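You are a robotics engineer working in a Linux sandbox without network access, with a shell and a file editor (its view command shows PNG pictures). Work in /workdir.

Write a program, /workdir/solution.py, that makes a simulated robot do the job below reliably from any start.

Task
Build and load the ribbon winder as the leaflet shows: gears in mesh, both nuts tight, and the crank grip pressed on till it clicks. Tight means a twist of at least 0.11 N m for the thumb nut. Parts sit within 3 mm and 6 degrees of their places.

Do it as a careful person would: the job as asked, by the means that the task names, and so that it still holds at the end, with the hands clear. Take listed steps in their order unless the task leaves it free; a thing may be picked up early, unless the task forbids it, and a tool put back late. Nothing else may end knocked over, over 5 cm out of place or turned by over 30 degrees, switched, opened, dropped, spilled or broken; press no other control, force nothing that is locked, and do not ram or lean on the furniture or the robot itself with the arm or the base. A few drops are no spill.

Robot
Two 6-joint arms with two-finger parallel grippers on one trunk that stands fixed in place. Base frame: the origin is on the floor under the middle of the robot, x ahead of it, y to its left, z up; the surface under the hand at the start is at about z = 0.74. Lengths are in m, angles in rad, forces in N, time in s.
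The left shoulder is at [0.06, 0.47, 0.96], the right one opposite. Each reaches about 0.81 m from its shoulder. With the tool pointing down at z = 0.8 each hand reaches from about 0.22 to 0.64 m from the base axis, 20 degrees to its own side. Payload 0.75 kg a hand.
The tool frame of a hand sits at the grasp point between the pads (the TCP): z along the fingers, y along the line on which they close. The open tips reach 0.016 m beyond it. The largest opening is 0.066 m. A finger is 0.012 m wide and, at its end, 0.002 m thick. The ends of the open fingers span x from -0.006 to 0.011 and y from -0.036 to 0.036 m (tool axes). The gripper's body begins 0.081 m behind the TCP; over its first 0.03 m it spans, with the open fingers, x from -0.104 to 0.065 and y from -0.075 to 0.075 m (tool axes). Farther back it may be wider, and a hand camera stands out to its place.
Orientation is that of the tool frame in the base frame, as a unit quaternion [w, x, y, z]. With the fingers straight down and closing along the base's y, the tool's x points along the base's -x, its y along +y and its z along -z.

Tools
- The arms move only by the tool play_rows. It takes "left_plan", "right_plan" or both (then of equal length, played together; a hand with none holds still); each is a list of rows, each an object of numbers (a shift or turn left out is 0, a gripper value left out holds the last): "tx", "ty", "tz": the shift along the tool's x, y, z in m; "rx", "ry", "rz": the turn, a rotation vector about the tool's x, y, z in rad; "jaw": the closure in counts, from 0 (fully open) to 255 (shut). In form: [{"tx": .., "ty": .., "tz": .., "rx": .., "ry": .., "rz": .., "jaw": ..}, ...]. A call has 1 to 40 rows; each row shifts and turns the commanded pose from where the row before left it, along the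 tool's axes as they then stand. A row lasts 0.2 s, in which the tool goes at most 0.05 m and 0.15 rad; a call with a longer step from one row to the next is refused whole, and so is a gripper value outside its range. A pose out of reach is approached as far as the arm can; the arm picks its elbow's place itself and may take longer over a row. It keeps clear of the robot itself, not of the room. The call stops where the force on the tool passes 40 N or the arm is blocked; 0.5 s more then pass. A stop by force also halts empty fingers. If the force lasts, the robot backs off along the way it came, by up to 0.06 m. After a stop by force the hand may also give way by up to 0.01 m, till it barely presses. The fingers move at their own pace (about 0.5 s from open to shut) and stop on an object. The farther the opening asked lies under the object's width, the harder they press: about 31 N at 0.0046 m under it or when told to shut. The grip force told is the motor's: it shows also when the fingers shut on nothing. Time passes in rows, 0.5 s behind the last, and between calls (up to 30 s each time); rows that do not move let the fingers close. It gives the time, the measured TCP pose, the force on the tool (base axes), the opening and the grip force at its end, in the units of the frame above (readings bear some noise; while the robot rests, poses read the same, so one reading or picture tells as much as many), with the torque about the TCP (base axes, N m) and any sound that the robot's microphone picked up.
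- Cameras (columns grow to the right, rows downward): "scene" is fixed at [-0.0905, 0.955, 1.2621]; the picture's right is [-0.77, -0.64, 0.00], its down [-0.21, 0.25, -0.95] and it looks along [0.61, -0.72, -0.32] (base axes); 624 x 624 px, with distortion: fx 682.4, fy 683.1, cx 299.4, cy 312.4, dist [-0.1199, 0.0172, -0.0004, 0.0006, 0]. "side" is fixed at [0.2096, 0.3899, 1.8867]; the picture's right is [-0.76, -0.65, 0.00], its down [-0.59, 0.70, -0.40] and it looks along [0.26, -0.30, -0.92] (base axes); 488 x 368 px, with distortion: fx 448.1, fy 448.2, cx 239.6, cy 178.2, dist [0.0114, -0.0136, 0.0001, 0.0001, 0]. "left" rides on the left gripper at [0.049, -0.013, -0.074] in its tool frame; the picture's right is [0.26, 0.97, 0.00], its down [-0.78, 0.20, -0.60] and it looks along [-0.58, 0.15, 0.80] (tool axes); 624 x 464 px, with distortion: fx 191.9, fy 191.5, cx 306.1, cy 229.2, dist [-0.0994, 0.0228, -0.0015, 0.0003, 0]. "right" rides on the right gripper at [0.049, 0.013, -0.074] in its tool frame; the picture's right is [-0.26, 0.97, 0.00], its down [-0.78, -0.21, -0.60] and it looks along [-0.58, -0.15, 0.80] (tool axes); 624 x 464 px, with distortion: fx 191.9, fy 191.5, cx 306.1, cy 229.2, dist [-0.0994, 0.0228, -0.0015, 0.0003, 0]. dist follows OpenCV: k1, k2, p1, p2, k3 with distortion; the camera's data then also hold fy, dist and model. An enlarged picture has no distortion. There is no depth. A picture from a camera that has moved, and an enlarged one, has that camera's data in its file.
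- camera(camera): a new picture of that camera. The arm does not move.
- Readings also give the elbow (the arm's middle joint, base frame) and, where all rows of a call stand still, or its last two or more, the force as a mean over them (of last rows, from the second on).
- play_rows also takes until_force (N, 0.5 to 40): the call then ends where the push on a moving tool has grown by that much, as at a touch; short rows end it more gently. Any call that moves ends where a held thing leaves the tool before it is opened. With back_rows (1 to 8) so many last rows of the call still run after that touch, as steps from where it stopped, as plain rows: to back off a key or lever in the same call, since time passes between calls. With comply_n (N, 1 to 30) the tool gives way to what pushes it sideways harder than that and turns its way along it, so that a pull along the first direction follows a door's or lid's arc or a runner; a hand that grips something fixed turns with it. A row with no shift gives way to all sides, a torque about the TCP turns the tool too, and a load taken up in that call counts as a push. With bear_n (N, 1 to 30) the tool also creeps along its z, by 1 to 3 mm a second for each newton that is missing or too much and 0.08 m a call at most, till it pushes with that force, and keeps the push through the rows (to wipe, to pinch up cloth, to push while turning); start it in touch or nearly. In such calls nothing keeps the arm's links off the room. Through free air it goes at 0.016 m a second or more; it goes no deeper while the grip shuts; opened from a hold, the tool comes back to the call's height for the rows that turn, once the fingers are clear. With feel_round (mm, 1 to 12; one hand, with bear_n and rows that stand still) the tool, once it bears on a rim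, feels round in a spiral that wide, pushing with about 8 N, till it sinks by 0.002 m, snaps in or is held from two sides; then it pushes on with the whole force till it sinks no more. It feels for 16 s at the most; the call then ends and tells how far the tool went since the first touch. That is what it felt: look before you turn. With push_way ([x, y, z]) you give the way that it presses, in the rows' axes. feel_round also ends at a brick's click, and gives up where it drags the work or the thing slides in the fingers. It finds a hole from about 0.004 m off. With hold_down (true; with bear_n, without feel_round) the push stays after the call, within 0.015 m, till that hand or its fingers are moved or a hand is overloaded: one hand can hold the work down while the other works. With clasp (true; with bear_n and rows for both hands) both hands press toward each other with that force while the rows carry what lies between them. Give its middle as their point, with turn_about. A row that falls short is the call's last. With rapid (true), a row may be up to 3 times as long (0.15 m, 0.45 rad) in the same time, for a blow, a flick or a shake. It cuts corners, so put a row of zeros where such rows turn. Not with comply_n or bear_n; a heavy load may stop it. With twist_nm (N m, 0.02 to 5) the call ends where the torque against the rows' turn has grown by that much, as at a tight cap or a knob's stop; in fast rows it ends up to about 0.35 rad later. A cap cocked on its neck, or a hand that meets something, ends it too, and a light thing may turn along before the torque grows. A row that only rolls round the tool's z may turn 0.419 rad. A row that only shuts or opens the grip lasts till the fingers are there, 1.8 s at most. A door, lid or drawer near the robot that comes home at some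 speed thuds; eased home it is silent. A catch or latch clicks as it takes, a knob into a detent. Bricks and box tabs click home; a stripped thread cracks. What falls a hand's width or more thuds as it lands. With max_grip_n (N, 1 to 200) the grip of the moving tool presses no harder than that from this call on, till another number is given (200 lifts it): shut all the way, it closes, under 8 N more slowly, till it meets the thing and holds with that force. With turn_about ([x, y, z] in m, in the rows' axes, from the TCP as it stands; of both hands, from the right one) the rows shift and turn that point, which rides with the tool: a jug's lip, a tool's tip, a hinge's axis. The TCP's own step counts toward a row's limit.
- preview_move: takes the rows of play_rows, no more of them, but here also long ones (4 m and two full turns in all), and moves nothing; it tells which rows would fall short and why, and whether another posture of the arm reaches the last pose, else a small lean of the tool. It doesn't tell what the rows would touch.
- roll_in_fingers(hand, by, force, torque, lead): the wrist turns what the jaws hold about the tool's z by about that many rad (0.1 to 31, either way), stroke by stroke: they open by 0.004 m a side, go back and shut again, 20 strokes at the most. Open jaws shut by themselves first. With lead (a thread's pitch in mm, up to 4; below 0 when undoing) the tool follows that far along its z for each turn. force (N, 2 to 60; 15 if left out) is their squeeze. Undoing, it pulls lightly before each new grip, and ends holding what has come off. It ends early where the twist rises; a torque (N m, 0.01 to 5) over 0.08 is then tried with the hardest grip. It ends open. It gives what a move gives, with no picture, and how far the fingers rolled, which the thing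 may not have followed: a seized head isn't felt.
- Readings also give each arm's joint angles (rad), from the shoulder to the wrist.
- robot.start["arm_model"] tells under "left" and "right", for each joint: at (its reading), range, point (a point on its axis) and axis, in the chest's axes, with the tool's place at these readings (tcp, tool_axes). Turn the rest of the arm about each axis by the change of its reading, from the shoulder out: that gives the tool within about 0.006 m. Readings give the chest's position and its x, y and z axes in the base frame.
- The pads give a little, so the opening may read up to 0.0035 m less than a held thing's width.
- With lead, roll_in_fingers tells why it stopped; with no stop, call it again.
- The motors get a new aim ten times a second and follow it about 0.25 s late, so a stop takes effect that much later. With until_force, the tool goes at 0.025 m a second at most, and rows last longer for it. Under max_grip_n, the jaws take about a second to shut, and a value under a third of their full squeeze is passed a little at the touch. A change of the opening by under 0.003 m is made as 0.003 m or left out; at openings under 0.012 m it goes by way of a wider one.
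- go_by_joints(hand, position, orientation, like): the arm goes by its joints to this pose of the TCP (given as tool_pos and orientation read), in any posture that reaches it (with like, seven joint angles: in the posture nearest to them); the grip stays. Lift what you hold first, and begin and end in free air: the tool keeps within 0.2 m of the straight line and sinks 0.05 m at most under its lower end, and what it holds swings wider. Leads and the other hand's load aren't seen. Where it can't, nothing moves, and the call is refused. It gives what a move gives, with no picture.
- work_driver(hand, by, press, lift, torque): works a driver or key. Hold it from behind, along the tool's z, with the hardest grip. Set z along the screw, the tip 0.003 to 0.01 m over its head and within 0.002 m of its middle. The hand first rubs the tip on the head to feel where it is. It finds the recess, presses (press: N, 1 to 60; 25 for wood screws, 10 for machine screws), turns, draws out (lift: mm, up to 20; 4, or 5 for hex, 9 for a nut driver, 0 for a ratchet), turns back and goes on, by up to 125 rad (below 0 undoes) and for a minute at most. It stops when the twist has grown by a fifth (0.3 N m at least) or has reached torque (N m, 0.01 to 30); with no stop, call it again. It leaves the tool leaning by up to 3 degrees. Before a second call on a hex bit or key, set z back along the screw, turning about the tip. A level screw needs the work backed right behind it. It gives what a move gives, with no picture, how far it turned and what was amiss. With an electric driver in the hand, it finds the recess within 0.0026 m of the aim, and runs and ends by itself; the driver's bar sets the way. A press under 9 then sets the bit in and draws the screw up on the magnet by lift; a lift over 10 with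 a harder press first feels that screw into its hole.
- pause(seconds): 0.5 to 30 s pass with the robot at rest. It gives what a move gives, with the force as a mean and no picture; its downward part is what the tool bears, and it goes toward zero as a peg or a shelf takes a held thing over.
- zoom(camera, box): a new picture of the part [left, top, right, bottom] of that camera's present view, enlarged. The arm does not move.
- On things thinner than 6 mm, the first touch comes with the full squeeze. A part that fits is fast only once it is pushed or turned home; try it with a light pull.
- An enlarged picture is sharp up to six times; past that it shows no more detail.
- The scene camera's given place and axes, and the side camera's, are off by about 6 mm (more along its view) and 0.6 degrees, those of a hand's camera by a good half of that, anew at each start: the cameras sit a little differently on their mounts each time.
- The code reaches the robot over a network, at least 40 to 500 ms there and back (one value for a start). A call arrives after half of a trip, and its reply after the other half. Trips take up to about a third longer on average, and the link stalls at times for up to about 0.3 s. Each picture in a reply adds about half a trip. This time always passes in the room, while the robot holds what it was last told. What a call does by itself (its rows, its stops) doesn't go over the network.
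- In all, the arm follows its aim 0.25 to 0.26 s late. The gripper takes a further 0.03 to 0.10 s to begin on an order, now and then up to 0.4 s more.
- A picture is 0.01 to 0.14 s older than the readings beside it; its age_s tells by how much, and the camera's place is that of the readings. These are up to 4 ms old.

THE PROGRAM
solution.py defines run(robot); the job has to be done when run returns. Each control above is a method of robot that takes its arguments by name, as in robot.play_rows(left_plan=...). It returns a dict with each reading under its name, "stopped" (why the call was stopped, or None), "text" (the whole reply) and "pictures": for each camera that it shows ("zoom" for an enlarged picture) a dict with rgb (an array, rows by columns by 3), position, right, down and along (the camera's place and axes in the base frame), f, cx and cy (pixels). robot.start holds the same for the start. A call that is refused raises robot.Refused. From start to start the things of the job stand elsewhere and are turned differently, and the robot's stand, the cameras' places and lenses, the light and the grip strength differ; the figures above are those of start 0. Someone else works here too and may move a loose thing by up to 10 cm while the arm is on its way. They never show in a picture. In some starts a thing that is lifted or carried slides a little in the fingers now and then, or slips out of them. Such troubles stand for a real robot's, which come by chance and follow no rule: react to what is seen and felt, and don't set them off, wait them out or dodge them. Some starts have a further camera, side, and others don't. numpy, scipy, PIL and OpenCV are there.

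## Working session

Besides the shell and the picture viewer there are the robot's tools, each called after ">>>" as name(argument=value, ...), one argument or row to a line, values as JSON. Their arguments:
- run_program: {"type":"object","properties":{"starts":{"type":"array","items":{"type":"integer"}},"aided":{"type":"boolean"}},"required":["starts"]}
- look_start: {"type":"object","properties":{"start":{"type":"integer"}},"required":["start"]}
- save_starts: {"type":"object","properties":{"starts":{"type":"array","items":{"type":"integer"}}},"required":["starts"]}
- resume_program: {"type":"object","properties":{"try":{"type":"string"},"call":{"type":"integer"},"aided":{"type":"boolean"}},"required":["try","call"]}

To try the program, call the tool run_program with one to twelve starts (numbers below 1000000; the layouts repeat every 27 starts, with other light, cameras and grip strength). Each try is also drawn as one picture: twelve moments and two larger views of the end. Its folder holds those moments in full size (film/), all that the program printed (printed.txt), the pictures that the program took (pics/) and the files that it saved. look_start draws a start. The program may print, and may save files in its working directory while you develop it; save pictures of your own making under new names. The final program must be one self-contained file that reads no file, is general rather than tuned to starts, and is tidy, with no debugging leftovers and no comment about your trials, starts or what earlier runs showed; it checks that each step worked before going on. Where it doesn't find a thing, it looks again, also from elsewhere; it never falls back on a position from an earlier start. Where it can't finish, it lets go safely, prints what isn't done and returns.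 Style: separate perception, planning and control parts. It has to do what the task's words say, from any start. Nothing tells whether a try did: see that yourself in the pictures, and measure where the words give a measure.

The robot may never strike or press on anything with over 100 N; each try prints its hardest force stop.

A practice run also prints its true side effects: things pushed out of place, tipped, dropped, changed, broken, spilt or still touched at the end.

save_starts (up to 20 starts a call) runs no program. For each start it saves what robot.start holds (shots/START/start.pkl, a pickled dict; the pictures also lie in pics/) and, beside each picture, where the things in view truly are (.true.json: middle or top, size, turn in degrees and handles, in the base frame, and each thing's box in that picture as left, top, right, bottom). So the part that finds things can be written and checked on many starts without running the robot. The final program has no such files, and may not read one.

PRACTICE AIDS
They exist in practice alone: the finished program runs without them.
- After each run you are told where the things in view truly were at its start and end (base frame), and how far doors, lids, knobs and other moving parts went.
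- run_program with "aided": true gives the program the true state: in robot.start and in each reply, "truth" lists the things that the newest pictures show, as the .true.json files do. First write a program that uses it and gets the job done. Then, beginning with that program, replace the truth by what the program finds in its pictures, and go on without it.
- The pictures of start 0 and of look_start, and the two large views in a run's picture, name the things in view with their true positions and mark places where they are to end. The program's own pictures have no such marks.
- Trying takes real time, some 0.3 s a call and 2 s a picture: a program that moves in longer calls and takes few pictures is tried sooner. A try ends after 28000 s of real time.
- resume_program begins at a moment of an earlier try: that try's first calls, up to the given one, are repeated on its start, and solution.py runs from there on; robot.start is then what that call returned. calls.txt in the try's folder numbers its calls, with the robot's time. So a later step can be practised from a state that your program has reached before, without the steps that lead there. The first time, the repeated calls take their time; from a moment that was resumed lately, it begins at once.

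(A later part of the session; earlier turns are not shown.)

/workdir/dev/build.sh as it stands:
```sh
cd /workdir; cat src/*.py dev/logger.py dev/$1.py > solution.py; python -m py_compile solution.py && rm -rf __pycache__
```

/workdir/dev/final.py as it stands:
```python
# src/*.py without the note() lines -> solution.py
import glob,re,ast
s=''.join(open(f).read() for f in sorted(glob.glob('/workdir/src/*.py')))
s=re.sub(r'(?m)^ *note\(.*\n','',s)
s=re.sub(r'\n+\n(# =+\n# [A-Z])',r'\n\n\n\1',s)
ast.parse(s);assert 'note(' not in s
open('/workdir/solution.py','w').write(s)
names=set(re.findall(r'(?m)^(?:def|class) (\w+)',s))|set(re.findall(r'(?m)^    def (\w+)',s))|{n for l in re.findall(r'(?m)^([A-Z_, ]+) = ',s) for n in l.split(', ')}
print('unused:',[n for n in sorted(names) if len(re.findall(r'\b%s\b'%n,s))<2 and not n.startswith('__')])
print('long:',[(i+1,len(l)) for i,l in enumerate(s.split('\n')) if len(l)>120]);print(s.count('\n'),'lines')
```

```bash
cd /workdir; cut -c1-200 runs/055_start53/notes.txt | head -24; python dev/final.py; cp solution.py /tmp/final_c.py; rm -rf /tmp/src_c; cp -r src /tmp/src_c; wc -l solution.py; cat src/60_control.py
```

```text
456 base 0.68 <408.0 -59.9 739.9 y-157 l0.3> (-0.2 -0.1 -0.0|-0.3 -0.0 0.6)
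458 base 0.64 <408.9 -60.0 739.8 y-157 l0.3> (0.1 -0.2 -0.0|0.9 -0.2 -0.2)
458 check large gear <342.1 -88.1 752.5 y-105 l0.3>
460 trouble the right arm stopped: the pose was out of reach
464 base 0.69 <408.2 -60.3 740.2 y-157 l0.5>
467 base 0.61 <407.3 -59.8 739.1 y-157 l0.3> (0.2 0.1 -0.0|-0.9 0.4 -1.1)
469 base 0.64 <408.0 -60.2 739.4 y-157 l0.5> (-0.2 -0.1 0.1|0.7 -0.4 0.3)
469 check large gear <341.3 -88.4 752.7 y-107 l0.5>
472 examine crank grip 0.95 <681.3 -184.7 743.3 y-101 l83.6>
480 take crank grip (-0.2 0.2 -0.1|-2.4 -0.2 -6.7) 0.0499 0.0659 <681.9 -207.8 760.7 y-173 l147.1>
484 gap 0.0498
487 held crank grip 0.32 <443.5 -219.0 785.8 y-126 l96.7>
489 held crank grip 0.9 <455.8 -208.8 801.9 y-168 l111.3>
491 held crank grip 0.89 <454.0 -208.2 793.4 y-159 l105.0>
498 examine crank grip 0.9 <450.3 -203.4 758.8 y-156 l88.6>
505 take crank grip (0.2 0.1 -0.3|-0.0 -0.0 0.0) 0.014 0.03 <470.9 -239.4 772.3 y-59 l141.4>
507 gap 0.0137
510 held crank grip 0.74 <465.8 -230.2 774.8 y-24 l0.6>
519 examine crank grip 0.82 <467.4 -229.7 753.2 y0 l0.1>
524 take crank grip (-0.0 -0.2 -0.0|0.2 0.5 -1.1) 0.014 0.03 <470.2 -227.5 802.8 y-144 l179.9>
526 gap 0.0134
529 held crank grip 0.77 <333.6 -109.4 841.3 y23 l1.3>
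530 base 0.72 <407.6 -61.0 741.4 y-157 l0.5> (0.0 0.1 -0.2|-0.4 -0.8 2.0)
532 held crank grip 0.75 <335.9 -110.5 796.0 y23 l0.8>
unused: ['run']
long: []
2424 lines
2424 solution.py

# ======================================================================================
# Control
# ======================================================================================

ROW_SHIFT, ROW_TURN = 0.048, 0.145
LEAD_LIMIT = np.array([0.2, 0.2, 0.2, 0.07, 0.07, 0.04])
JOINT_STIFFNESS = np.array([140, 250, 220, 200, 400, 200])
JOINT_DRAG = np.array([0.003, 0.02, 0.005, 0.004, 0.005, 0.005])


class Link:
    """The robot, with its newest readings."""

    def __init__(self, robot):
        self.robot, self.reply = robot, robot.start
        self.heard = ""

    def call(self, name, **arguments):
        try:
            reply = getattr(self.robot, name)(**arguments)
        except self.robot.Refused as refusal:
            raise Trouble(f"{name} was refused: {refusal}") from None
        if "time_s" in reply:
            self.reply = reply
            self.heard += str(reply.get("heard", ""))
        return reply


class Arm:
    """Moves one arm to true poses.

    Each joint trails its command by a sag and, against its motion, by a drag. Both are added to the
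    command, and both are learnt from where the joint comes to rest.
    """

    def __init__(self, link, side):
        self.link, self.side = link, side
        self.model = ArmModel(side, link.reply)
        self.lens = link.reply["pictures"][side]
        self.command, self.synced = self.model.read_pose(link.reply), False
        self.lag = np.c_[np.zeros(6), JOINT_DRAG]
        self.doubt = np.array([np.diag([drag, 0.3 * drag]) ** 2 for drag in JOINT_DRAG])

    @property
    def pose(self):
        return self.model.true_pose(self.link.reply)

    @property
    def joints(self):
        return self.model.inverse(self.model.read_pose(self.link.reply)) + self.model.offsets

    @property
    def gap(self):
        return self.link.reply[self.side + "_finger_gap"]

    @property
    def force(self):
        return np.array(self.link.reply[self.side + "_wrist_force"])

    @property
    def twist(self):
        """The torque against a roll in the tightening sense."""
        return -np.array(self.link.reply[self.side + "_ft_torque"]) @ self.pose[:3, 2]

    def send(self, rows, **options):
        """Plays the rows; gives the reason if they were stopped."""
        for first in range(0, len(rows), 40):
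            reply = self.link.call("play_rows", **{self.side + "_plan": rows[first:first + 40]}, **options)
            stopped = reply["stopped"] or ("the pose was out of reach" if "out of reach" in reply["text"] else None)
            if stopped:
                self.resync()
                return stopped
        return None

    def play(self, commands):
        """Sends commanded poses as rows; gives the reason if they were stopped."""
        rows = []
        for target in commands:
            start, whole = self.command, twist_between(self.command, target)
            count = int(max(norm(whole[:3]) / ROW_TURN, norm(whole[3:]) / ROW_SHIFT)) + 1
            for share in np.arange(1, count + 1) / count:
                pose = between(start, target, share)
                step = inv(self.command) @ pose
                values = np.r_[step[:3, 3], rotvec(step[:3, :3])].tolist()
                rows.append(dict(zip(("tx", "ty", "tz", "rx", "ry", "rz"), values)))
                self.command = pose
        return self.send(rows)

    def resync(self):
        """Takes up the command anew after the robot has changed it by itself.

        Till the first time, the sag also stands for the unknown command that the arm began with.
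        """
        self.lag[:, 0] *= self.synced
        self.command, self.synced = self.model.read_pose(self.link.reply), True
        self.doubt[:, 0, 0] += JOINT_DRAG ** 2

    def at_rest(self, q):
        """The command that holds the joints at these true angles."""
        return q - self.model.offsets + self.lag[:, 0]

    def follow(self, path, free=True):
        """Follows true joint angles. In free air the arm learns from where it ends."""
        start = self.joints
        steps = np.diff(np.vstack([start, *path]), axis=0)
        way, commands = np.zeros(6), []
        for q, step in zip(path, steps):
            way = np.where(abs(step) > 5e-5, np.sign(step), way)
            commands.append(self.at_rest(q) + self.lag[:, 1] * way)
        commands += [commands[-1], commands[-1] - self.lag[:, 1] * way]
        stopped = self.play([self.model.forward(q) for q in commands])
        if stopped:
            raise Trouble(f"the {self.side} arm stopped: {stopped}")
        if free:
            self.learn(start, path[-1], way)

    def learn(self, start, aim, way):
        """Updates each joint's sag and drag from how far it missed its aim."""
        travel = norm(aim[:3] - start[:3]) + 0.3 * norm(aim[3:] - start[3:])
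        for joint, (miss, moved) in enumerate(zip(aim - self.joints, self.joints - start)):
            drag, doubt = JOINT_DRAG[joint], self.doubt[joint]
            doubt += np.diag([0.05 + travel, 0.02 + 0.2 * travel]) ** 2 * drag ** 2 / 4
            if abs(moved) > 0.001 or abs(miss) > 0.001:
                row = np.array([1, way[joint]])
                gain = doubt @ row / (row @ doubt @ row + 0.002 ** 2)
                self.lag[joint] += gain * miss
                self.lag[joint, 1] = np.clip(self.lag[joint, 1], 0.3 * drag, 2 * drag)
                doubt -= np.outer(gain, row @ doubt)

    def line(self, pose, step=0.015, free=True):
        """Goes straight to the pose, so far in each row."""
        self.follow(straight_path(self.model, self.pose, pose, step), free)

    def swing(self, pose):
        self.follow(swing_path(self.model, self.pose, pose))

    def settle(self, pose, point=PINCH, within=0.7 * MM, tries=4):
        """Corrects till the point of the tool stands where the pose has it, most closely sideways."""
        for _ in range(tries):
            miss = apply(pose, point) - apply(self.pose, point)
            if norm(miss * [1, 1, 0.3]) < within:
                return
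            self.line(pose, 0.005)

    def lower(self, pose, give):
        """Goes down to the pose, aiming up to so much deeper where it lags; gives how far above it it ends."""
        extra = 0
        while True:
            self.line(raised(pose, -extra), 0.004, free=False)
            left = (apply(self.pose, PINCH) - apply(pose, PINCH))[2]
            if left < 0.8 * MM or extra >= give:
                return left
            extra = min(give, extra + max(left, 2 * MM))

    def haul(self, way):
        """Pulls what the fingers hold along the poses, aiming further ahead the more the tool lags."""
        legs = itertools.pairwise([self.pose, *way])
        poses = [between(start, end, share) for start, end in legs for share in np.linspace(0, 1, 20)]
        places, lead = np.array([pose[:2, 3] for pose in poses]), np.zeros(6)
        lengths = np.r_[0, np.cumsum(norm(np.diff(places, axis=0)))]
        for _ in range(40):
            done = lengths[norm(places - self.pose[:2, 3]).argmin()]
            if done > lengths[-1] - 0.005:
                break
            aim = poses[np.searchsorted(lengths, min(done + 0.02, lengths[-1]))]
            command = twisted(self.model.forward(self.at_rest(joints_toward(self.model, aim))), lead)
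            stopped = self.play([between(self.command, command, share) for share in (0.25, 0.5, 0.75, 1)])
            lead = np.clip(lead + 0.5 * twist_between(self.pose, aim), -LEAD_LIMIT, LEAD_LIMIT)
            if stopped or self.gap < 2 * MM:
                break
        self.line(self.pose, free=False)

    def feel(self):
        """Bears lightly on a rim and feels round for the hole."""
        if not self.send([{}] * 2, bear_n=1.5, feel_round=5, push_way=(-UP @ self.pose[:3, :3]).tolist()):
            self.resync()

    def wiggle(self, pose, point, turn):
        """Aims at the pose while circling round it and turning to and fro about an upright line through the point."""
        q = joints_toward(self.model, pose)
        aim = self.model.forward(self.at_rest(q) + self.lag[:, 1] * np.sign(q - self.joints))
        self.play([shift(*3.5 * MM * way) @ swivelled(aim, point, turn * way[1]) for way in circle(12)] + [aim])
        self.line(pose, free=False)

    def bear(self, pose, force, sway=0.0):
        """Pushes straight down from the pose with about that force, spirals out by the sway and back, and stays."""
        q = joints_toward(self.model, pose)
        effort = -force * self.model.screws(q, apply(pose, PINCH))[5]
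        level = self.at_rest(q)
        bearing_down = level + effort / JOINT_STIFFNESS + self.lag[:, 1] * np.tanh(effort) * (0, 1, 0, 0, 0, 0)
        rise = [self.model.forward(level + (bearing_down - level) * share) for share in (0.4, 0.7, 1)]
        spiral = np.tile(circle(8), (3, 1)) * sway * np.sin(np.linspace(0.3, np.pi, 24))[:, None]
        stopped = self.play(rise + [shift(*way) @ rise[-1] for way in spiral if sway])
        note("press", force, twist_between(pose, self.pose), self.force, self.link.heard)
        if stopped:
            raise Trouble(f"the {self.side} arm stopped: {stopped}")

    def roll(self, angle, step=0.41, **options):
        """Rolls the tool about its own axis; gives the reason if it was stopped."""
        count = int(abs(angle) / step) + 1
        self.command = self.command @ frame(rz(angle))
        return self.send([{"rz": float(angle / count)}] * count, **options)

    def jaws(self, gap, squeeze=FULL_SQUEEZE):
        """Opens the fingers to the gap; at zero they shut on what is between them."""
        self.send([{"jaw": round(255 * (1 - float(np.clip(gap / FULL_GAP, 0, 1))))}], max_grip_n=squeeze)

    def look(self):
        return View(self.link.call("camera", camera=self.side)["pictures"][self.side], self.model, self.link.reply)

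    def zoom(self, box):
        reply = self.link.call("zoom", camera=self.side, box=[int(side) for side in box])
        return View(reply["pictures"]["zoom"], self.model, self.link.reply)

    def zoom_on(self, points):
        """An enlarged picture that takes in all the points."""
        whole = View(self.lens, self.model, self.link.reply)
        pixels = np.clip(whole.project(points), 0, whole.size)
        half = np.clip(np.ptp(pixels, axis=0) / whole.size, 1 / 6, 1).max() * whole.size / 2
        middle = np.clip((pixels.min(0) + pixels.max(0)) / 2, half, whole.size - half)
        return self.zoom(np.r_[middle - half, middle + half])
```

>>> run_program(
  starts=[215,216,217,218,219,220,221,222,223,224,225,226],
)

```text
start 215: the program ran to its end; ended at 997 s after 538 calls; force stops 0; side effects: none; picture: runs/056_start215/film.png
truly, at the start (base frame, m): winder base middle [0.566, 0.048, 0.783], turned -159.0 degrees; large gear middle [0.605, -0.185, 0.766], turned -84.0 degrees; small gear middle [0.573, -0.273, 0.763], turned 136.0 degrees; geared spindle middle [0.619, 0.233, 0.785], turned -89.0 degrees; empty core middle [0.493, 0.246, 0.766], turned -97.0 degrees; top flange middle [0.618, 0.338, 0.76], turned -89.0 degrees; supply roll middle [0.523, 0.325, 0.766], turned 171.0 degrees; thumb nut middle [0.586, -0.404, 0.747], turned -92.0 degrees; thumb nut middle [0.514, -0.21, 0.76], turned -57.0 degrees; crank grip middle [0.699, -0.218, 0.747], turned 32.0 degrees; gear board middle [0.55, -0.237, 0.747], turned -84.0 degrees; spool board middle [0.554, 0.282, 0.747], turned -89.0 degrees
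truly, at the end (base frame, m): winder base middle [0.401, -0.066, 0.783], turned -155.0 degrees; large gear middle [0.336, -0.096, 0.765], turned -43.0 degrees; small gear middle [0.38, -0.076, 0.762], turned 143.0 degrees; geared spindle middle [0.407, -0.063, 0.784], turned -109.0 degrees; empty core middle [0.407, -0.063, 0.79], turned -103.0 degrees; top flange middle [0.407, -0.063, 0.809], turned -131.0 degrees; supply roll middle [0.471, -0.034, 0.79], turned -178.0 degrees; thumb nut middle [0.407, -0.063, 0.823], turned 104.0 degrees; thumb nut middle [0.336, -0.096, 0.784], turned 134.0 degrees; crank grip middle [0.351, -0.11, 0.788], turned -86.0 degrees; hair clip box middle [0.31, -0.655, 0.756], turned -90.0 degrees; shipping label middle [0.415, -0.7, 0.815], turned -90.0 degrees; satin petal box middle [0.21, -0.655, 0.755], turned -91.0 degrees; label feeder middle [0.441, -0.7, 0.777], turned -90.0 degrees; spool board middle [0.554, 0.282, 0.747], turned -89.0 degrees; gear board middle [0.55, -0.237, 0.747], turned -84.0 degrees
The winder is built and loaded.

start 216: the program ran to its end; ended at 1270 s after 644 calls; force stops 0; side effects: none; picture: runs/056_start216/film.png
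truly, at the start (base frame, m): winder base middle [0.576, -0.001, 0.783], turned 11.0 degrees; large gear middle [0.601, -0.212, 0.766], turned -57.0 degrees; small gear middle [0.544, -0.307, 0.763], turned -166.0 degrees; geared spindle middle [0.575, 0.229, 0.785], turned 167.0 degrees; empty core middle [0.495, 0.24, 0.766], turned -90.0 degrees; top flange middle [0.62, 0.345, 0.76], turned -90.0 degrees; supply roll middle [0.497, 0.319, 0.766], turned 63.0 degrees; thumb nut middle [0.396, 0.117, 0.747], turned 170.0 degrees; thumb nut middle [0.619, -0.313, 0.76], turned -154.0 degrees; crank grip middle [0.387, -0.277, 0.747], turned -113.0 degrees; spool board middle [0.555, 0.29, 0.747], turned -90.0 degrees
truly, at the end (base frame, m): winder base middle [0.349, -0.082, 0.783], turned 13.0 degrees; large gear middle [0.419, -0.066, 0.765], turned -20.0 degrees; small gear middle [0.372, -0.076, 0.762], turned -115.0 degrees; geared spindle middle [0.342, -0.083, 0.784], turned 90.0 degrees; empty core middle [0.342, -0.084, 0.79], turned -142.0 degrees; top flange middle [0.343, -0.084, 0.809], turned 180.0 degrees; supply roll middle [0.273, -0.098, 0.79], turned -21.0 degrees; thumb nut middle [0.419, -0.066, 0.784], turned 21.0 degrees; thumb nut middle [0.343, -0.083, 0.823], turned 35.0 degrees; crank grip middle [0.44, -0.073, 0.789], turned 24.0 degrees; hair clip box middle [0.31, -0.655, 0.756], turned -90.0 degrees; shipping label middle [0.415, -0.7, 0.815], turned -90.0 degrees; satin petal box middle [0.21, -0.655, 0.755], turned -91.0 degrees; label feeder middle [0.441, -0.7, 0.777], turned -90.0 degrees; spool board middle [0.555, 0.29, 0.747], turned -90.0 degrees; gear board middle [0.555, -0.25, 0.747], turned -90.0 degrees
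large gear, attempt 1: the right arm stopped: stopped in row 7 (right hand): the held thing left the tool; the commanded pose is now the measured one
The winder is built and loaded.

start 217: the program ran to its end; ended at 1545 s after 836 calls; force stops 0; side effects: none; picture: runs/056_start217/film.png
truly, at the start (base frame, m): winder base middle [0.545, 0.011, 0.783], turned -114.0 degrees; large gear middle [0.615, -0.205, 0.766], turned -90.0 degrees; small gear middle [0.62, -0.31, 0.763], turned -90.0 degrees; geared spindle middle [0.62, 0.248, 0.785], turned -88.0 degrees; empty core middle [0.532, 0.243, 0.766], turned -96.0 degrees; top flange middle [0.616, 0.353, 0.76], turned -88.0 degrees; supply roll middle [0.537, 0.33, 0.766], turned -104.0 degrees; thumb nut middle [0.44, -0.257, 0.76], turned -3.0 degrees; thumb nut middle [0.532, -0.26, 0.76], turned -123.0 degrees; crank grip middle [0.385, -0.268, 0.747], turned -176.0 degrees; gear board middle [0.555, -0.25, 0.747], turned -90.0 degrees
truly, at the end (base frame, m): winder base middle [0.376, -0.028, 0.783], turned -107.0 degrees; large gear middle [0.355, -0.097, 0.765], turned -49.0 degrees; small gear middle [0.369, -0.051, 0.762], turned -107.0 degrees; geared spindle middle [0.378, -0.022, 0.784], turned -72.0 degrees; empty core middle [0.378, -0.022, 0.79], turned -71.0 degrees; top flange middle [0.378, -0.022, 0.809], turned -79.0 degrees; supply roll middle [0.398, 0.047, 0.79], turned 173.0 degrees; thumb nut middle [0.355, -0.097, 0.784], turned 178.0 degrees; thumb nut middle [0.378, -0.022, 0.823], turned 58.0 degrees; crank grip middle [0.369, -0.113, 0.788], turned -179.0 degrees; hair clip box middle [0.31, -0.655, 0.756], turned -90.0 degrees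; shipping label middle [0.415, -0.7, 0.815], turned -90.0 degrees; satin petal box middle [0.21, -0.655, 0.755], turned -91.0 degrees; label feeder middle [0.441, -0.7, 0.777], turned -90.0 degrees; spool board middle [0.553, 0.296, 0.747], turned -88.0 degrees; gear board middle [0.555, -0.25, 0.747], turned -90.0 degrees
geared spindle, attempt 1: the geared spindle does not sit in its place
geared spindle, attempt 2: the geared spindle does not sit in its place
crank grip, attempt 1: the crank grip does not click
the crank grip is not seen in the fingers; letting go where it is
crank grip, attempt 2: the crank grip does not click
The winder is built and loaded.

start 218: the program ran to its end; ended at 130 s after 63 calls; force stops 0; side effects: none; picture: runs/056_start218/film.png
truly, at the start (base frame, m): winder base middle [0.622, 0.029, 0.783], turned -21.0 degrees; large gear middle [0.665, -0.246, 0.766], turned 9.0 degrees; small gear middle [0.551, -0.308, 0.763], turned 156.0 degrees; geared spindle middle [0.67, 0.24, 0.785], turned -90.0 degrees; empty core middle [0.58, 0.264, 0.766], turned -107.0 degrees; top flange middle [0.626, 0.34, 0.76], turned -21.0 degrees; supply roll middle [0.545, 0.345, 0.766], turned -90.0 degrees; thumb nut middle [0.537, -0.41, 0.747], turned 39.0 degrees; thumb nut middle [0.571, -0.249, 0.76], turned -61.0 degrees; crank grip middle [0.689, -0.101, 0.754], turned 97.0 degrees; shipping label middle [0.465, -0.7, 0.815], turned -90.0 degrees; hair clip box middle [0.36, -0.655, 0.756], turned -90.0 degrees; satin petal box middle [0.26, -0.655, 0.755], turned -91.0 degrees; label feeder middle [0.491, -0.7, 0.777], turned -90.0 degrees; brown carton left wall middle [0.37, -0.89, 0.748], turned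 to 2.0 degrees (shut 90.0, open 0.0); brown carton left bottom flap middle [0.285, -0.89, 0.748], turned to 0.0 degrees (shut 90.0, open 0.0)
truly, at the end (base frame, m): winder base middle [0.378, -0.036, 0.783], turned -9.0 degrees; large gear middle [0.665, -0.246, 0.766], turned 9.0 degrees; small gear middle [0.551, -0.308, 0.763], turned 156.0 degrees; geared spindle middle [0.67, 0.24, 0.785], turned -90.0 degrees; empty core middle [0.58, 0.264, 0.766], turned -107.0 degrees; top flange middle [0.626, 0.34, 0.76], turned -21.0 degrees; supply roll middle [0.545, 0.345, 0.766], turned -90.0 degrees; thumb nut middle [0.537, -0.41, 0.747], turned 39.0 degrees; thumb nut middle [0.571, -0.249, 0.76], turned -61.0 degrees; crank grip middle [0.689, -0.101, 0.754], turned 97.0 degrees; satin petal box middle [0.26, -0.655, 0.755], turned -91.0 degrees; hair clip box middle [0.36, -0.655, 0.756], turned -90.0 degrees; shipping label middle [0.465, -0.7, 0.815], turned -90.0 degrees; label feeder middle [0.491, -0.7, 0.777], turned -90.0 degrees
truly, parts that move: brown carton left wall turns from 90 (shut) to 0 (open) degrees: 2 at the start, 2 to 2 on the way, 2 at the end; brown carton left bottom flap turns from 90 (shut) to 0 (open) degrees: 0 at the start, 0 to 0 on the way, 0 at the end
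large gear, attempt 1: the left arm stopped: the pose was out of reach
large gear, attempt 2: the left arm stopped: the pose was out of reach
large gear, attempt 3: the left arm stopped: the pose was out of reach
large gear, attempt 4: the left arm stopped: the pose was out of reach
large gear, attempt 5: the left arm stopped: the pose was out of reach
large gear, attempt 6: the left arm stopped: the pose was out of reach
large gear, attempt 7: the left arm stopped: the pose was out of reach
large gear, attempt 8: the left arm stopped: the pose was out of reach
Stopped: the large gear could not be fitted.
Stopped: the left arm stopped: the pose was out of reach.
Not done: large gear, small gear, geared spindle, empty core, top flange, spindle nut, crank nut, crank grip, supply roll.

start 219: the program ran to its end; ended at 951 s after 501 calls; force stops 0; side effects: none; picture: runs/056_start219/film.png
truly, at the start (base frame, m): winder base middle [0.545, -0.067, 0.783], turned -76.0 degrees; large gear middle [0.599, -0.334, 0.766], turned -89.0 degrees; small gear middle [0.572, -0.403, 0.763], turned 1.0 degrees; geared spindle middle [0.62, 0.14, 0.785], turned -90.0 degrees; empty core middle [0.542, 0.133, 0.766], turned -26.0 degrees; top flange middle [0.608, 0.236, 0.76], turned -127.0 degrees; supply roll middle [0.495, 0.245, 0.766], turned -90.0 degrees; thumb nut middle [0.416, 0.032, 0.747], turned 126.0 degrees; thumb nut middle [0.501, -0.35, 0.76], turned 90.0 degrees; crank grip middle [0.459, -0.201, 0.747], turned 83.0 degrees; gear board middle [0.54, -0.38, 0.747], turned -89.0 degrees; spool board middle [0.555, 0.19, 0.747], turned -90.0 degrees
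truly, at the end (base frame, m): winder base middle [0.449, -0.099, 0.783], turned -67.0 degrees; large gear middle [0.477, -0.165, 0.765], turned -110.0 degrees; small gear middle [0.458, -0.12, 0.762], turned 108.0 degrees; geared spindle middle [0.447, -0.093, 0.784], turned -93.0 degrees; empty core middle [0.447, -0.093, 0.79], turned -71.0 degrees; top flange middle [0.447, -0.093, 0.809], turned 179.0 degrees; supply roll middle [0.419, -0.027, 0.79], turned -98.0 degrees; thumb nut middle [0.446, -0.092, 0.823], turned -91.0 degrees; thumb nut middle [0.477, -0.165, 0.784], turned -93.0 degrees; crank grip middle [0.47, -0.185, 0.788], turned 148.0 degrees; gear board middle [0.54, -0.38, 0.747], turned -89.0 degrees; hair clip box middle [0.31, -0.755, 0.756], turned -90.0 degrees; satin petal box middle [0.21, -0.755, 0.755], turned -91.0 degrees; shipping label middle [0.415, -0.8, 0.815], turned -90.0 degrees; label feeder middle [0.441, -0.8, 0.777], turned -90.0 degrees
The winder is built and loaded.

start 220: the program ran to its end; ended at 934 s after 407 calls; force stops 0; side effects: none; picture: runs/056_start220/film.png
truly, at the start (base frame, m): winder base middle [0.527, 0.068, 0.783], turned 170.0 degrees; large gear middle [0.611, -0.187, 0.766], turned -90.0 degrees; small gear middle [0.556, -0.274, 0.763], turned 94.0 degrees; geared spindle middle [0.568, 0.232, 0.785], turned 149.0 degrees; empty core middle [0.495, 0.24, 0.766], turned -90.0 degrees; top flange middle [0.62, 0.345, 0.76], turned -90.0 degrees; supply roll middle [0.54, 0.338, 0.766], turned 12.0 degrees; thumb nut middle [0.554, -0.12, 0.76], turned -55.0 degrees; thumb nut middle [0.492, -0.192, 0.76], turned 151.0 degrees; crank grip middle [0.637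, -0.075, 0.747], turned 152.0 degrees; shipping label middle [0.415, -0.7, 0.815], turned -90.0 degrees; label feeder middle [0.441, -0.7, 0.777], turned -90.0 degrees; hair clip box middle [0.31, -0.655, 0.756], turned -90.0 degrees; satin petal box middle [0.21, -0.655, 0.755], turned -91.0 degrees; brown carton left wall middle [0.32, -0.89, 0.748], turned to 2.0 degrees (shut 90.0, open 0.0); brown carton left top flap middle [0.405, -0.89, 0.748], turned to 0.0 degrees (shut 90.0, open 0.0)
truly, at the end (base frame, m): winder base middle [0.39, -0.037, 0.783], turned -179.0 degrees; large gear middle [0.318, -0.038, 0.765], turned -64.0 degrees; small gear middle [0.366, -0.037, 0.762], turned 93.0 degrees; geared spindle middle [0.397, -0.037, 0.784], turned 120.0 degrees; empty core middle [0.397, -0.036, 0.79], turned -102.0 degrees; top flange middle [0.62, 0.345, 0.76], turned -90.0 degrees; supply roll middle [0.54, 0.338, 0.766], turned 12.0 degrees; thumb nut middle [0.554, -0.12, 0.76], turned -55.0 degrees; thumb nut middle [0.492, -0.192, 0.76], turned 151.0 degrees; crank grip middle [0.637, -0.075, 0.747], turned 152.0 degrees; hair clip box middle [0.31, -0.655, 0.756], turned -90.0 degrees; shipping label middle [0.415, -0.7, 0.815], turned -90.0 degrees; satin petal box middle [0.21, -0.655, 0.755], turned -91.0 degrees; label feeder middle [0.441, -0.7, 0.777], turned -90.0 degrees; spool board middle [0.555, 0.29, 0.747], turned -90.0 degrees; gear board middle [0.551, -0.232, 0.747], turned -90.0 degrees
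truly, parts that move: brown carton left wall turns from 90 (shut) to 0 (open) degrees: 2 at the start, 2 to 2 on the way, 2 at the end; brown carton left top flap turns from 90 (shut) to 0 (open) degrees: 0 at the start, 0 to 0 on the way, 0 at the end
empty core, attempt 1: the empty core was missed
empty core, attempt 2: the empty core was missed
empty core, attempt 3: the empty core does not sit in its place
empty core, attempt 4: the empty core was missed
empty core, attempt 5: the empty core was missed
empty core, attempt 6: the empty core was missed
empty core, attempt 7: the empty core was missed
empty core, attempt 8: the empty core was missed
Stopped: the empty core could not be fitted.
Not done: empty core, top flange, spindle nut, crank nut, crank grip, supply roll.

start 221: the program ran to its end; ended at 883 s after 470 calls; force stops 0; side effects: none; picture: runs/056_start221/film.png
truly, at the start (base frame, m): winder base middle [0.552, -0.069, 0.783], turned -86.0 degrees; large gear middle [0.613, -0.305, 0.766], turned -91.0 degrees; small gear middle [0.543, -0.409, 0.763], turned 60.0 degrees; geared spindle middle [0.62, 0.14, 0.785], turned -90.0 degrees; empty core middle [0.5, 0.151, 0.766], turned 171.0 degrees; top flange middle [0.583, 0.224, 0.76], turned 170.0 degrees; supply roll middle [0.495, 0.245, 0.766], turned -90.0 degrees; thumb nut middle [0.54, -0.272, 0.76], turned -70.0 degrees; thumb nut middle [0.492, -0.347, 0.76], turned -91.0 degrees; crank grip middle [0.411, -0.172, 0.747], turned -119.0 degrees; spool board middle [0.555, 0.19, 0.747], turned -90.0 degrees; gear board middle [0.552, -0.348, 0.747], turned -91.0 degrees
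truly, at the end (base frame, m): winder base middle [0.441, -0.08, 0.783], turned -74.0 degrees; large gear middle [0.46, -0.149, 0.765], turned -90.0 degrees; small gear middle [0.448, -0.103, 0.762], turned 131.0 degrees; geared spindle middle [0.439, -0.073, 0.784], turned -102.0 degrees; empty core middle [0.439, -0.073, 0.79], turned 123.0 degrees; top flange middle [0.439, -0.074, 0.809], turned 115.0 degrees; supply roll middle [0.421, -0.005, 0.79], turned -129.0 degrees; thumb nut middle [0.439, -0.073, 0.823], turned 105.0 degrees; thumb nut middle [0.46, -0.149, 0.784], turned 92.0 degrees; crank grip middle [0.46, -0.17, 0.788], turned -33.0 degrees; gear board middle [0.552, -0.348, 0.747], turned -91.0 degrees; hair clip box middle [0.31, -0.755, 0.756], turned -90.0 degrees; satin petal box middle [0.21, -0.755, 0.755], turned -91.0 degrees; shipping label middle [0.415, -0.8, 0.815], turned -90.0 degrees; label feeder middle [0.441, -0.8, 0.777], turned -90.0 degrees
The winder is built and loaded.

start 222: the program ran to its end; ended at 1109 s after 558 calls; force stops 0; side effects: none; picture: runs/056_start222/film.png
truly, at the start (base frame, m): winder base middle [0.546, 0.012, 0.783], turned 117.0 degrees; large gear middle [0.613, -0.189, 0.766], turned 132.0 degrees; small gear middle [0.617, -0.29, 0.763], turned -167.0 degrees; geared spindle middle [0.597, 0.23, 0.785], turned 20.0 degrees; empty core middle [0.495, 0.265, 0.766], turned -17.0 degrees; top flange middle [0.62, 0.345, 0.76], turned -90.0 degrees; supply roll middle [0.495, 0.345, 0.766], turned -90.0 degrees; thumb nut middle [0.716, -0.331, 0.747], turned 29.0 degrees; thumb nut middle [0.536, -0.283, 0.76], turned 63.0 degrees; crank grip middle [0.419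, -0.297, 0.758], turned 162.0 degrees; shipping label middle [0.415, -0.7, 0.815], turned -90.0 degrees; label feeder middle [0.441, -0.7, 0.777], turned -90.0 degrees; hair clip box middle [0.31, -0.655, 0.756], turned -90.0 degrees; satin petal box middle [0.21, -0.655, 0.755], turned -91.0 degrees; brown carton left wall middle [0.32, -0.89, 0.748], turned to 2.0 degrees (shut 90.0, open 0.0); brown carton left top flap middle [0.405, -0.89, 0.748], turned to 0.0 degrees (shut 90.0, open 0.0)
truly, at the end (base frame, m): winder base middle [0.311, -0.041, 0.783], turned 131.0 degrees; large gear middle [0.265, 0.014, 0.765], turned -134.0 degrees; small gear middle [0.296, -0.023, 0.762], turned -56.0 degrees; geared spindle middle [0.316, -0.046, 0.784], turned -4.0 degrees; empty core middle [0.316, -0.047, 0.79], turned -56.0 degrees; top flange middle [0.316, -0.047, 0.809], turned -139.0 degrees; supply roll middle [0.363, -0.101, 0.79], turned -100.0 degrees; thumb nut middle [0.316, -0.046, 0.823], turned 178.0 degrees; thumb nut middle [0.264, 0.013, 0.784], turned -99.0 degrees; crank grip middle [0.25, -0.002, 0.788], turned -56.0 degrees; hair clip box middle [0.31, -0.655, 0.756], turned -90.0 degrees; shipping label middle [0.415, -0.7, 0.815], turned -90.0 degrees; satin petal box middle [0.21, -0.655, 0.755], turned -91.0 degrees; label feeder middle [0.441, -0.7, 0.777], turned -90.0 degrees; spool board middle [0.555, 0.29, 0.747], turned -90.0 degrees; gear board middle [0.555, -0.25, 0.747], turned -90.0 degrees
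truly, parts that move: brown carton left wall turns from 90 (shut) to 0 (open) degrees: 2 at the start, 2 to 2 on the way, 2 at the end; brown carton left top flap turns from 90 (shut) to 0 (open) degrees: 0 at the start, 0 to 0 on the way, 0 at the end
The winder is built and loaded.

start 223: the program ran to its end; ended at 1105 s after 546 calls; force stops 0; side effects: none; picture: runs/056_start223/film.png
truly, at the start (base frame, m): winder base middle [0.542, 0.015, 0.783], turned -118.0 degrees; large gear middle [0.613, -0.283, 0.766], turned -107.0 degrees; small gear middle [0.528, -0.299, 0.763], turned 73.0 degrees; geared spindle middle [0.584, 0.244, 0.785], turned -2.0 degrees; empty core middle [0.495, 0.24, 0.766], turned -90.0 degrees; top flange middle [0.62, 0.345, 0.76], turned -90.0 degrees; supply roll middle [0.548, 0.345, 0.766], turned 179.0 degrees; thumb nut middle [0.69, -0.189, 0.752], turned 59.0 degrees; thumb nut middle [0.51, -0.227, 0.76], turned 64.0 degrees; crank grip middle [0.392, -0.234, 0.747], turned 177.0 degrees; gear board middle [0.549, -0.244, 0.747], turned -91.0 degrees
truly, at the end (base frame, m): winder base middle [0.372, -0.025, 0.783], turned -139.0 degrees; large gear middle [0.317, -0.072, 0.765], turned -68.0 degrees; small gear middle [0.353, -0.041, 0.762], turned 96.0 degrees; geared spindle middle [0.377, -0.021, 0.784], turned -39.0 degrees; empty core middle [0.377, -0.021, 0.79], turned -130.0 degrees; top flange middle [0.377, -0.021, 0.809], turned -137.0 degrees; supply roll middle [0.431, 0.024, 0.79], turned -165.0 degrees; thumb nut middle [0.317, -0.072, 0.784], turned 135.0 degrees; thumb nut middle [0.377, -0.021, 0.823], turned -113.0 degrees; crank grip middle [0.325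, -0.092, 0.788], turned -134.0 degrees; hair clip box middle [0.31, -0.655, 0.756], turned -90.0 degrees; shipping label middle [0.415, -0.7, 0.815], turned -90.0 degrees; satin petal box middle [0.21, -0.655, 0.755], turned -91.0 degrees; label feeder middle [0.441, -0.7, 0.777], turned -90.0 degrees; spool board middle [0.555, 0.29, 0.747], turned -90.0 degrees; gear board middle [0.548, -0.244, 0.747], turned -91.0 degrees
The winder is built and loaded.

start 224: the program ran to its end; ended at 870 s after 482 calls; force stops 0; side effects: none; picture: runs/056_start224/film.png
truly, at the start (base frame, m): winder base middle [0.524, -0.081, 0.783], turned -124.0 degrees; large gear middle [0.566, -0.293, 0.766], turned 77.0 degrees; small gear middle [0.588, -0.375, 0.763], turned -168.0 degrees; geared spindle middle [0.62, 0.14, 0.785], turned -90.0 degrees; empty core middle [0.546, 0.17, 0.766], turned 8.0 degrees; top flange middle [0.62, 0.245, 0.76], turned -90.0 degrees; supply roll middle [0.495, 0.245, 0.766], turned -90.0 degrees; thumb nut middle [0.546, -0.457, 0.76], turned -106.0 degrees; thumb nut middle [0.506, -0.41, 0.76], turned -141.0 degrees; crank grip middle [0.435, -0.402, 0.761], turned 158.0 degrees; spool board middle [0.555, 0.19, 0.747], turned -90.0 degrees; gear board middle [0.555, -0.35, 0.747], turned -90.0 degrees
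truly, at the end (base frame, m): winder base middle [0.44, -0.087, 0.783], turned -135.0 degrees; large gear middle [0.39, -0.138, 0.765], turned 93.0 degrees; small gear middle [0.423, -0.104, 0.762], turned -136.0 degrees; geared spindle middle [0.445, -0.082, 0.784], turned -98.0 degrees; empty core middle [0.445, -0.083, 0.79], turned 12.0 degrees; top flange middle [0.445, -0.082, 0.809], turned -141.0 degrees; supply roll middle [0.494, -0.031, 0.79], turned 172.0 degrees; thumb nut middle [0.445, -0.082, 0.823], turned 95.0 degrees; thumb nut middle [0.39, -0.138, 0.784], turned 45.0 degrees; crank grip middle [0.389, -0.117, 0.788], turned 95.0 degrees; gear board middle [0.555, -0.35, 0.747], turned -90.0 degrees; hair clip box middle [0.31, -0.755, 0.756], turned -90.0 degrees; satin petal box middle [0.21, -0.755, 0.755], turned -91.0 degrees; shipping label middle [0.415, -0.8, 0.815], turned -90.0 degrees; label feeder middle [0.441, -0.8, 0.777], turned -90.0 degrees; spool board middle [0.555, 0.19, 0.747], turned -90.0 degrees
The winder is built and loaded.

start 225: the program ran to its end; ended at 1287 s after 613 calls; force stops 0; side effects: none; picture: runs/056_start225/film.png
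truly, at the start (base frame, m): winder base middle [0.526, 0.037, 0.783], turned -88.0 degrees; large gear middle [0.555, -0.191, 0.766], turned 95.0 degrees; small gear middle [0.6, -0.314, 0.763], turned -90.0 degrees; geared spindle middle [0.569, 0.24, 0.785], turned 166.0 degrees; empty core middle [0.495, 0.24, 0.766], turned -90.0 degrees; top flange middle [0.62, 0.345, 0.76], turned -90.0 degrees; supply roll middle [0.495, 0.345, 0.766], turned -90.0 degrees; thumb nut middle [0.437, -0.093, 0.747], turned 18.0 degrees; thumb nut middle [0.585, -0.268, 0.76], turned -2.0 degrees; crank grip middle [0.594, -0.388, 0.747], turned -92.0 degrees; gear board middle [0.535, -0.254, 0.747], turned -90.0 degrees; spool board middle [0.555, 0.29, 0.747], turned -90.0 degrees
truly, at the end (base frame, m): winder base middle [0.351, -0.01, 0.783], turned -75.0 degrees; large gear middle [0.369, -0.08, 0.765], turned 89.0 degrees; small gear middle [0.357, -0.033, 0.762], turned 6.0 degrees; geared spindle middle [0.349, -0.003, 0.784], turned 130.0 degrees; empty core middle [0.35, -0.003, 0.79], turned -119.0 degrees; top flange middle [0.349, -0.003, 0.809], turned -134.0 degrees; supply roll middle [0.331, 0.065, 0.79], turned -143.0 degrees; thumb nut middle [0.369, -0.079, 0.784], turned 177.0 degrees; thumb nut middle [0.349, -0.003, 0.823], turned -170.0 degrees; crank grip middle [0.37, -0.058, 0.788], turned 171.0 degrees; hair clip box middle [0.31, -0.655, 0.756], turned -90.0 degrees; shipping label middle [0.415, -0.7, 0.815], turned -90.0 degrees; satin petal box middle [0.21, -0.655, 0.755], turned -91.0 degrees; label feeder middle [0.441, -0.7, 0.777], turned -90.0 degrees; spool board middle [0.555, 0.29, 0.747], turned -90.0 degrees; gear board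 middle [0.535, -0.254, 0.747], turned -90.0 degrees
small gear, attempt 1: the small gear does not sit in its place
The winder is built and loaded.

start 226: the program ran to its end; ended at 417 s after 169 calls; force stops 0; side effects: none; picture: runs/056_start226/film.png
truly, at the start (base frame, m): winder base middle [0.546, 0.014, 0.783], turned 108.0 degrees; large gear middle [0.582, -0.212, 0.766], turned 95.0 degrees; small gear middle [0.62, -0.31, 0.763], turned -90.0 degrees; geared spindle middle [0.612, 0.234, 0.785], turned -98.0 degrees; empty core middle [0.531, 0.241, 0.766], turned 65.0 degrees; top flange middle [0.591, 0.341, 0.76], turned 50.0 degrees; supply roll middle [0.502, 0.355, 0.766], turned -98.0 degrees; thumb nut middle [0.467, -0.374, 0.75], turned -133.0 degrees; thumb nut middle [0.53, -0.287, 0.76], turned 176.0 degrees; crank grip middle [0.702, -0.385, 0.747], turned 121.0 degrees; spool board middle [0.554, 0.292, 0.747], turned -98.0 degrees
truly, at the end (base frame, m): winder base middle [0.298, -0.045, 0.783], turned 134.0 degrees; large gear middle [0.582, -0.212, 0.766], turned 95.0 degrees; small gear middle [0.62, -0.31, 0.763], turned -90.0 degrees; geared spindle middle [0.612, 0.234, 0.785], turned -98.0 degrees; empty core middle [0.531, 0.241, 0.766], turned 65.0 degrees; top flange middle [0.591, 0.341, 0.76], turned 50.0 degrees; supply roll middle [0.502, 0.355, 0.766], turned -98.0 degrees; thumb nut middle [0.467, -0.374, 0.75], turned -133.0 degrees; thumb nut middle [0.53, -0.287, 0.76], turned 176.0 degrees; crank grip middle [0.702, -0.385, 0.747], turned 121.0 degrees; hair clip box middle [0.31, -0.655, 0.756], turned -90.0 degrees; shipping label middle [0.415, -0.7, 0.815], turned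 -90.0 degrees; satin petal box middle [0.21, -0.655, 0.755], turned -91.0 degrees; label feeder middle [0.441, -0.7, 0.777], turned -90.0 degrees; spool board middle [0.554, 0.292, 0.747], turned -98.0 degrees; gear board middle [0.555, -0.25, 0.747], turned -90.0 degrees
large gear, attempt 1: the base is nowhere to be seen
large gear, attempt 2: the base is nowhere to be seen
large gear, attempt 3: the base is nowhere to be seen
large gear, attempt 4: the base is nowhere to be seen
large gear, attempt 5: the base is nowhere to be seen
large gear, attempt 6: the base is nowhere to be seen
large gear, attempt 7: the base is nowhere to be seen
large gear, attempt 8: the base is nowhere to be seen
Stopped: the large gear could not be fitted.
Not done: large gear, small gear, geared spindle, empty core, top flange, spindle nut, crank nut, crank grip, supply roll.
```

```bash
cd /workdir; sed -n '25,64p' runs/056_start218/calls.txt | cut -c1-160; ls runs/056_start218 runs/056_start218/pics; cat dev/pics.py; sh dev/build.sh full
```

```text
25 53.5 s play_rows
26 53.6 s camera
27 57.3 s play_rows
28 57.4 s camera
29 60.2 s play_rows
30 60.3 s camera
31 82.7 s play_rows
32 86.8 s play_rows
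33 86.9 s camera
34 88.8 s play_rows
35 91.2 s play_rows
36 92.2 s play_rows
37 93.7 s play_rows
38 95.0 s play_rows
39 96.4 s play_rows
40 97.9 s play_rows
41 99.3 s play_rows
42 100.7 s play_rows
43 102.2 s play_rows
44 103.6 s play_rows
45 105.0 s play_rows
46 106.4 s play_rows
47 107.8 s play_rows
48 109.2 s play_rows
49 110.6 s play_rows
50 111.6 s play_rows
51 113.0 s play_rows
52 114.0 s play_rows
53 115.5 s play_rows
54 116.3 s play_rows
55 119.8 s play_rows
56 123.3 s play_rows
57 124.2 s play_rows
58 125.1 s play_rows
59 126.0 s play_rows
60 126.9 s play_rows
61 127.8 s play_rows
62 128.6 s play_rows
63 129.5 s play_rows
runs/056_start218:
calls.txt
film
film.png
pics
printed.txt
solution.py

runs/056_start218/pics:
000_left.json
000_left.png
000_right.json
000_right.png
000_scene.json
000_scene.png
000_side.json
000_side.png
004_zoom.json
004_zoom.png
006_right.json
006_right.png
009_right.json
009_right.png
011_right.json
011_right.png
014_right.json
014_right.png
016_right.json
016_right.png
019_right.json
019_right.png
023_zoom.json
023_zoom.png
025_left.json
025_left.png
028_left.json
028_left.png
030_left.json
030_left.png
033_left.json
033_left.png
035_left.json
035_left.png
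038_left.json
038_left.png
042_left.json
042_left.png
# pics.py run first last : contact sheet of the program's own pictures, by picture number
import sys,glob
from PIL import Image,ImageDraw
fs=[f for f in sorted(glob.glob('runs/%s/pics/*.png'%sys.argv[1])) if int(sys.argv[2])<=int(f.split('/')[-1][:3])<=int(sys.argv[3]) and (len(sys.argv)>4 or 'zoom' in f)]
n=len(fs);c=3 if n<=6 else 4 if n<=12 else 5;w=1500//c;h=w*3//4
W=Image.new('RGB',(w*c,h*((n+c-1)//c)))
for k,f in enumerate(fs):
    i=Image.open(f).convert('RGB').resize((w,h));ImageDraw.Draw(i).text((4,4),f.split('/')[-1],fill=(255,0,255));W.paste(i,(k%c*w,k//c*h))
W.save('/tmp/a.png');print(n)
```

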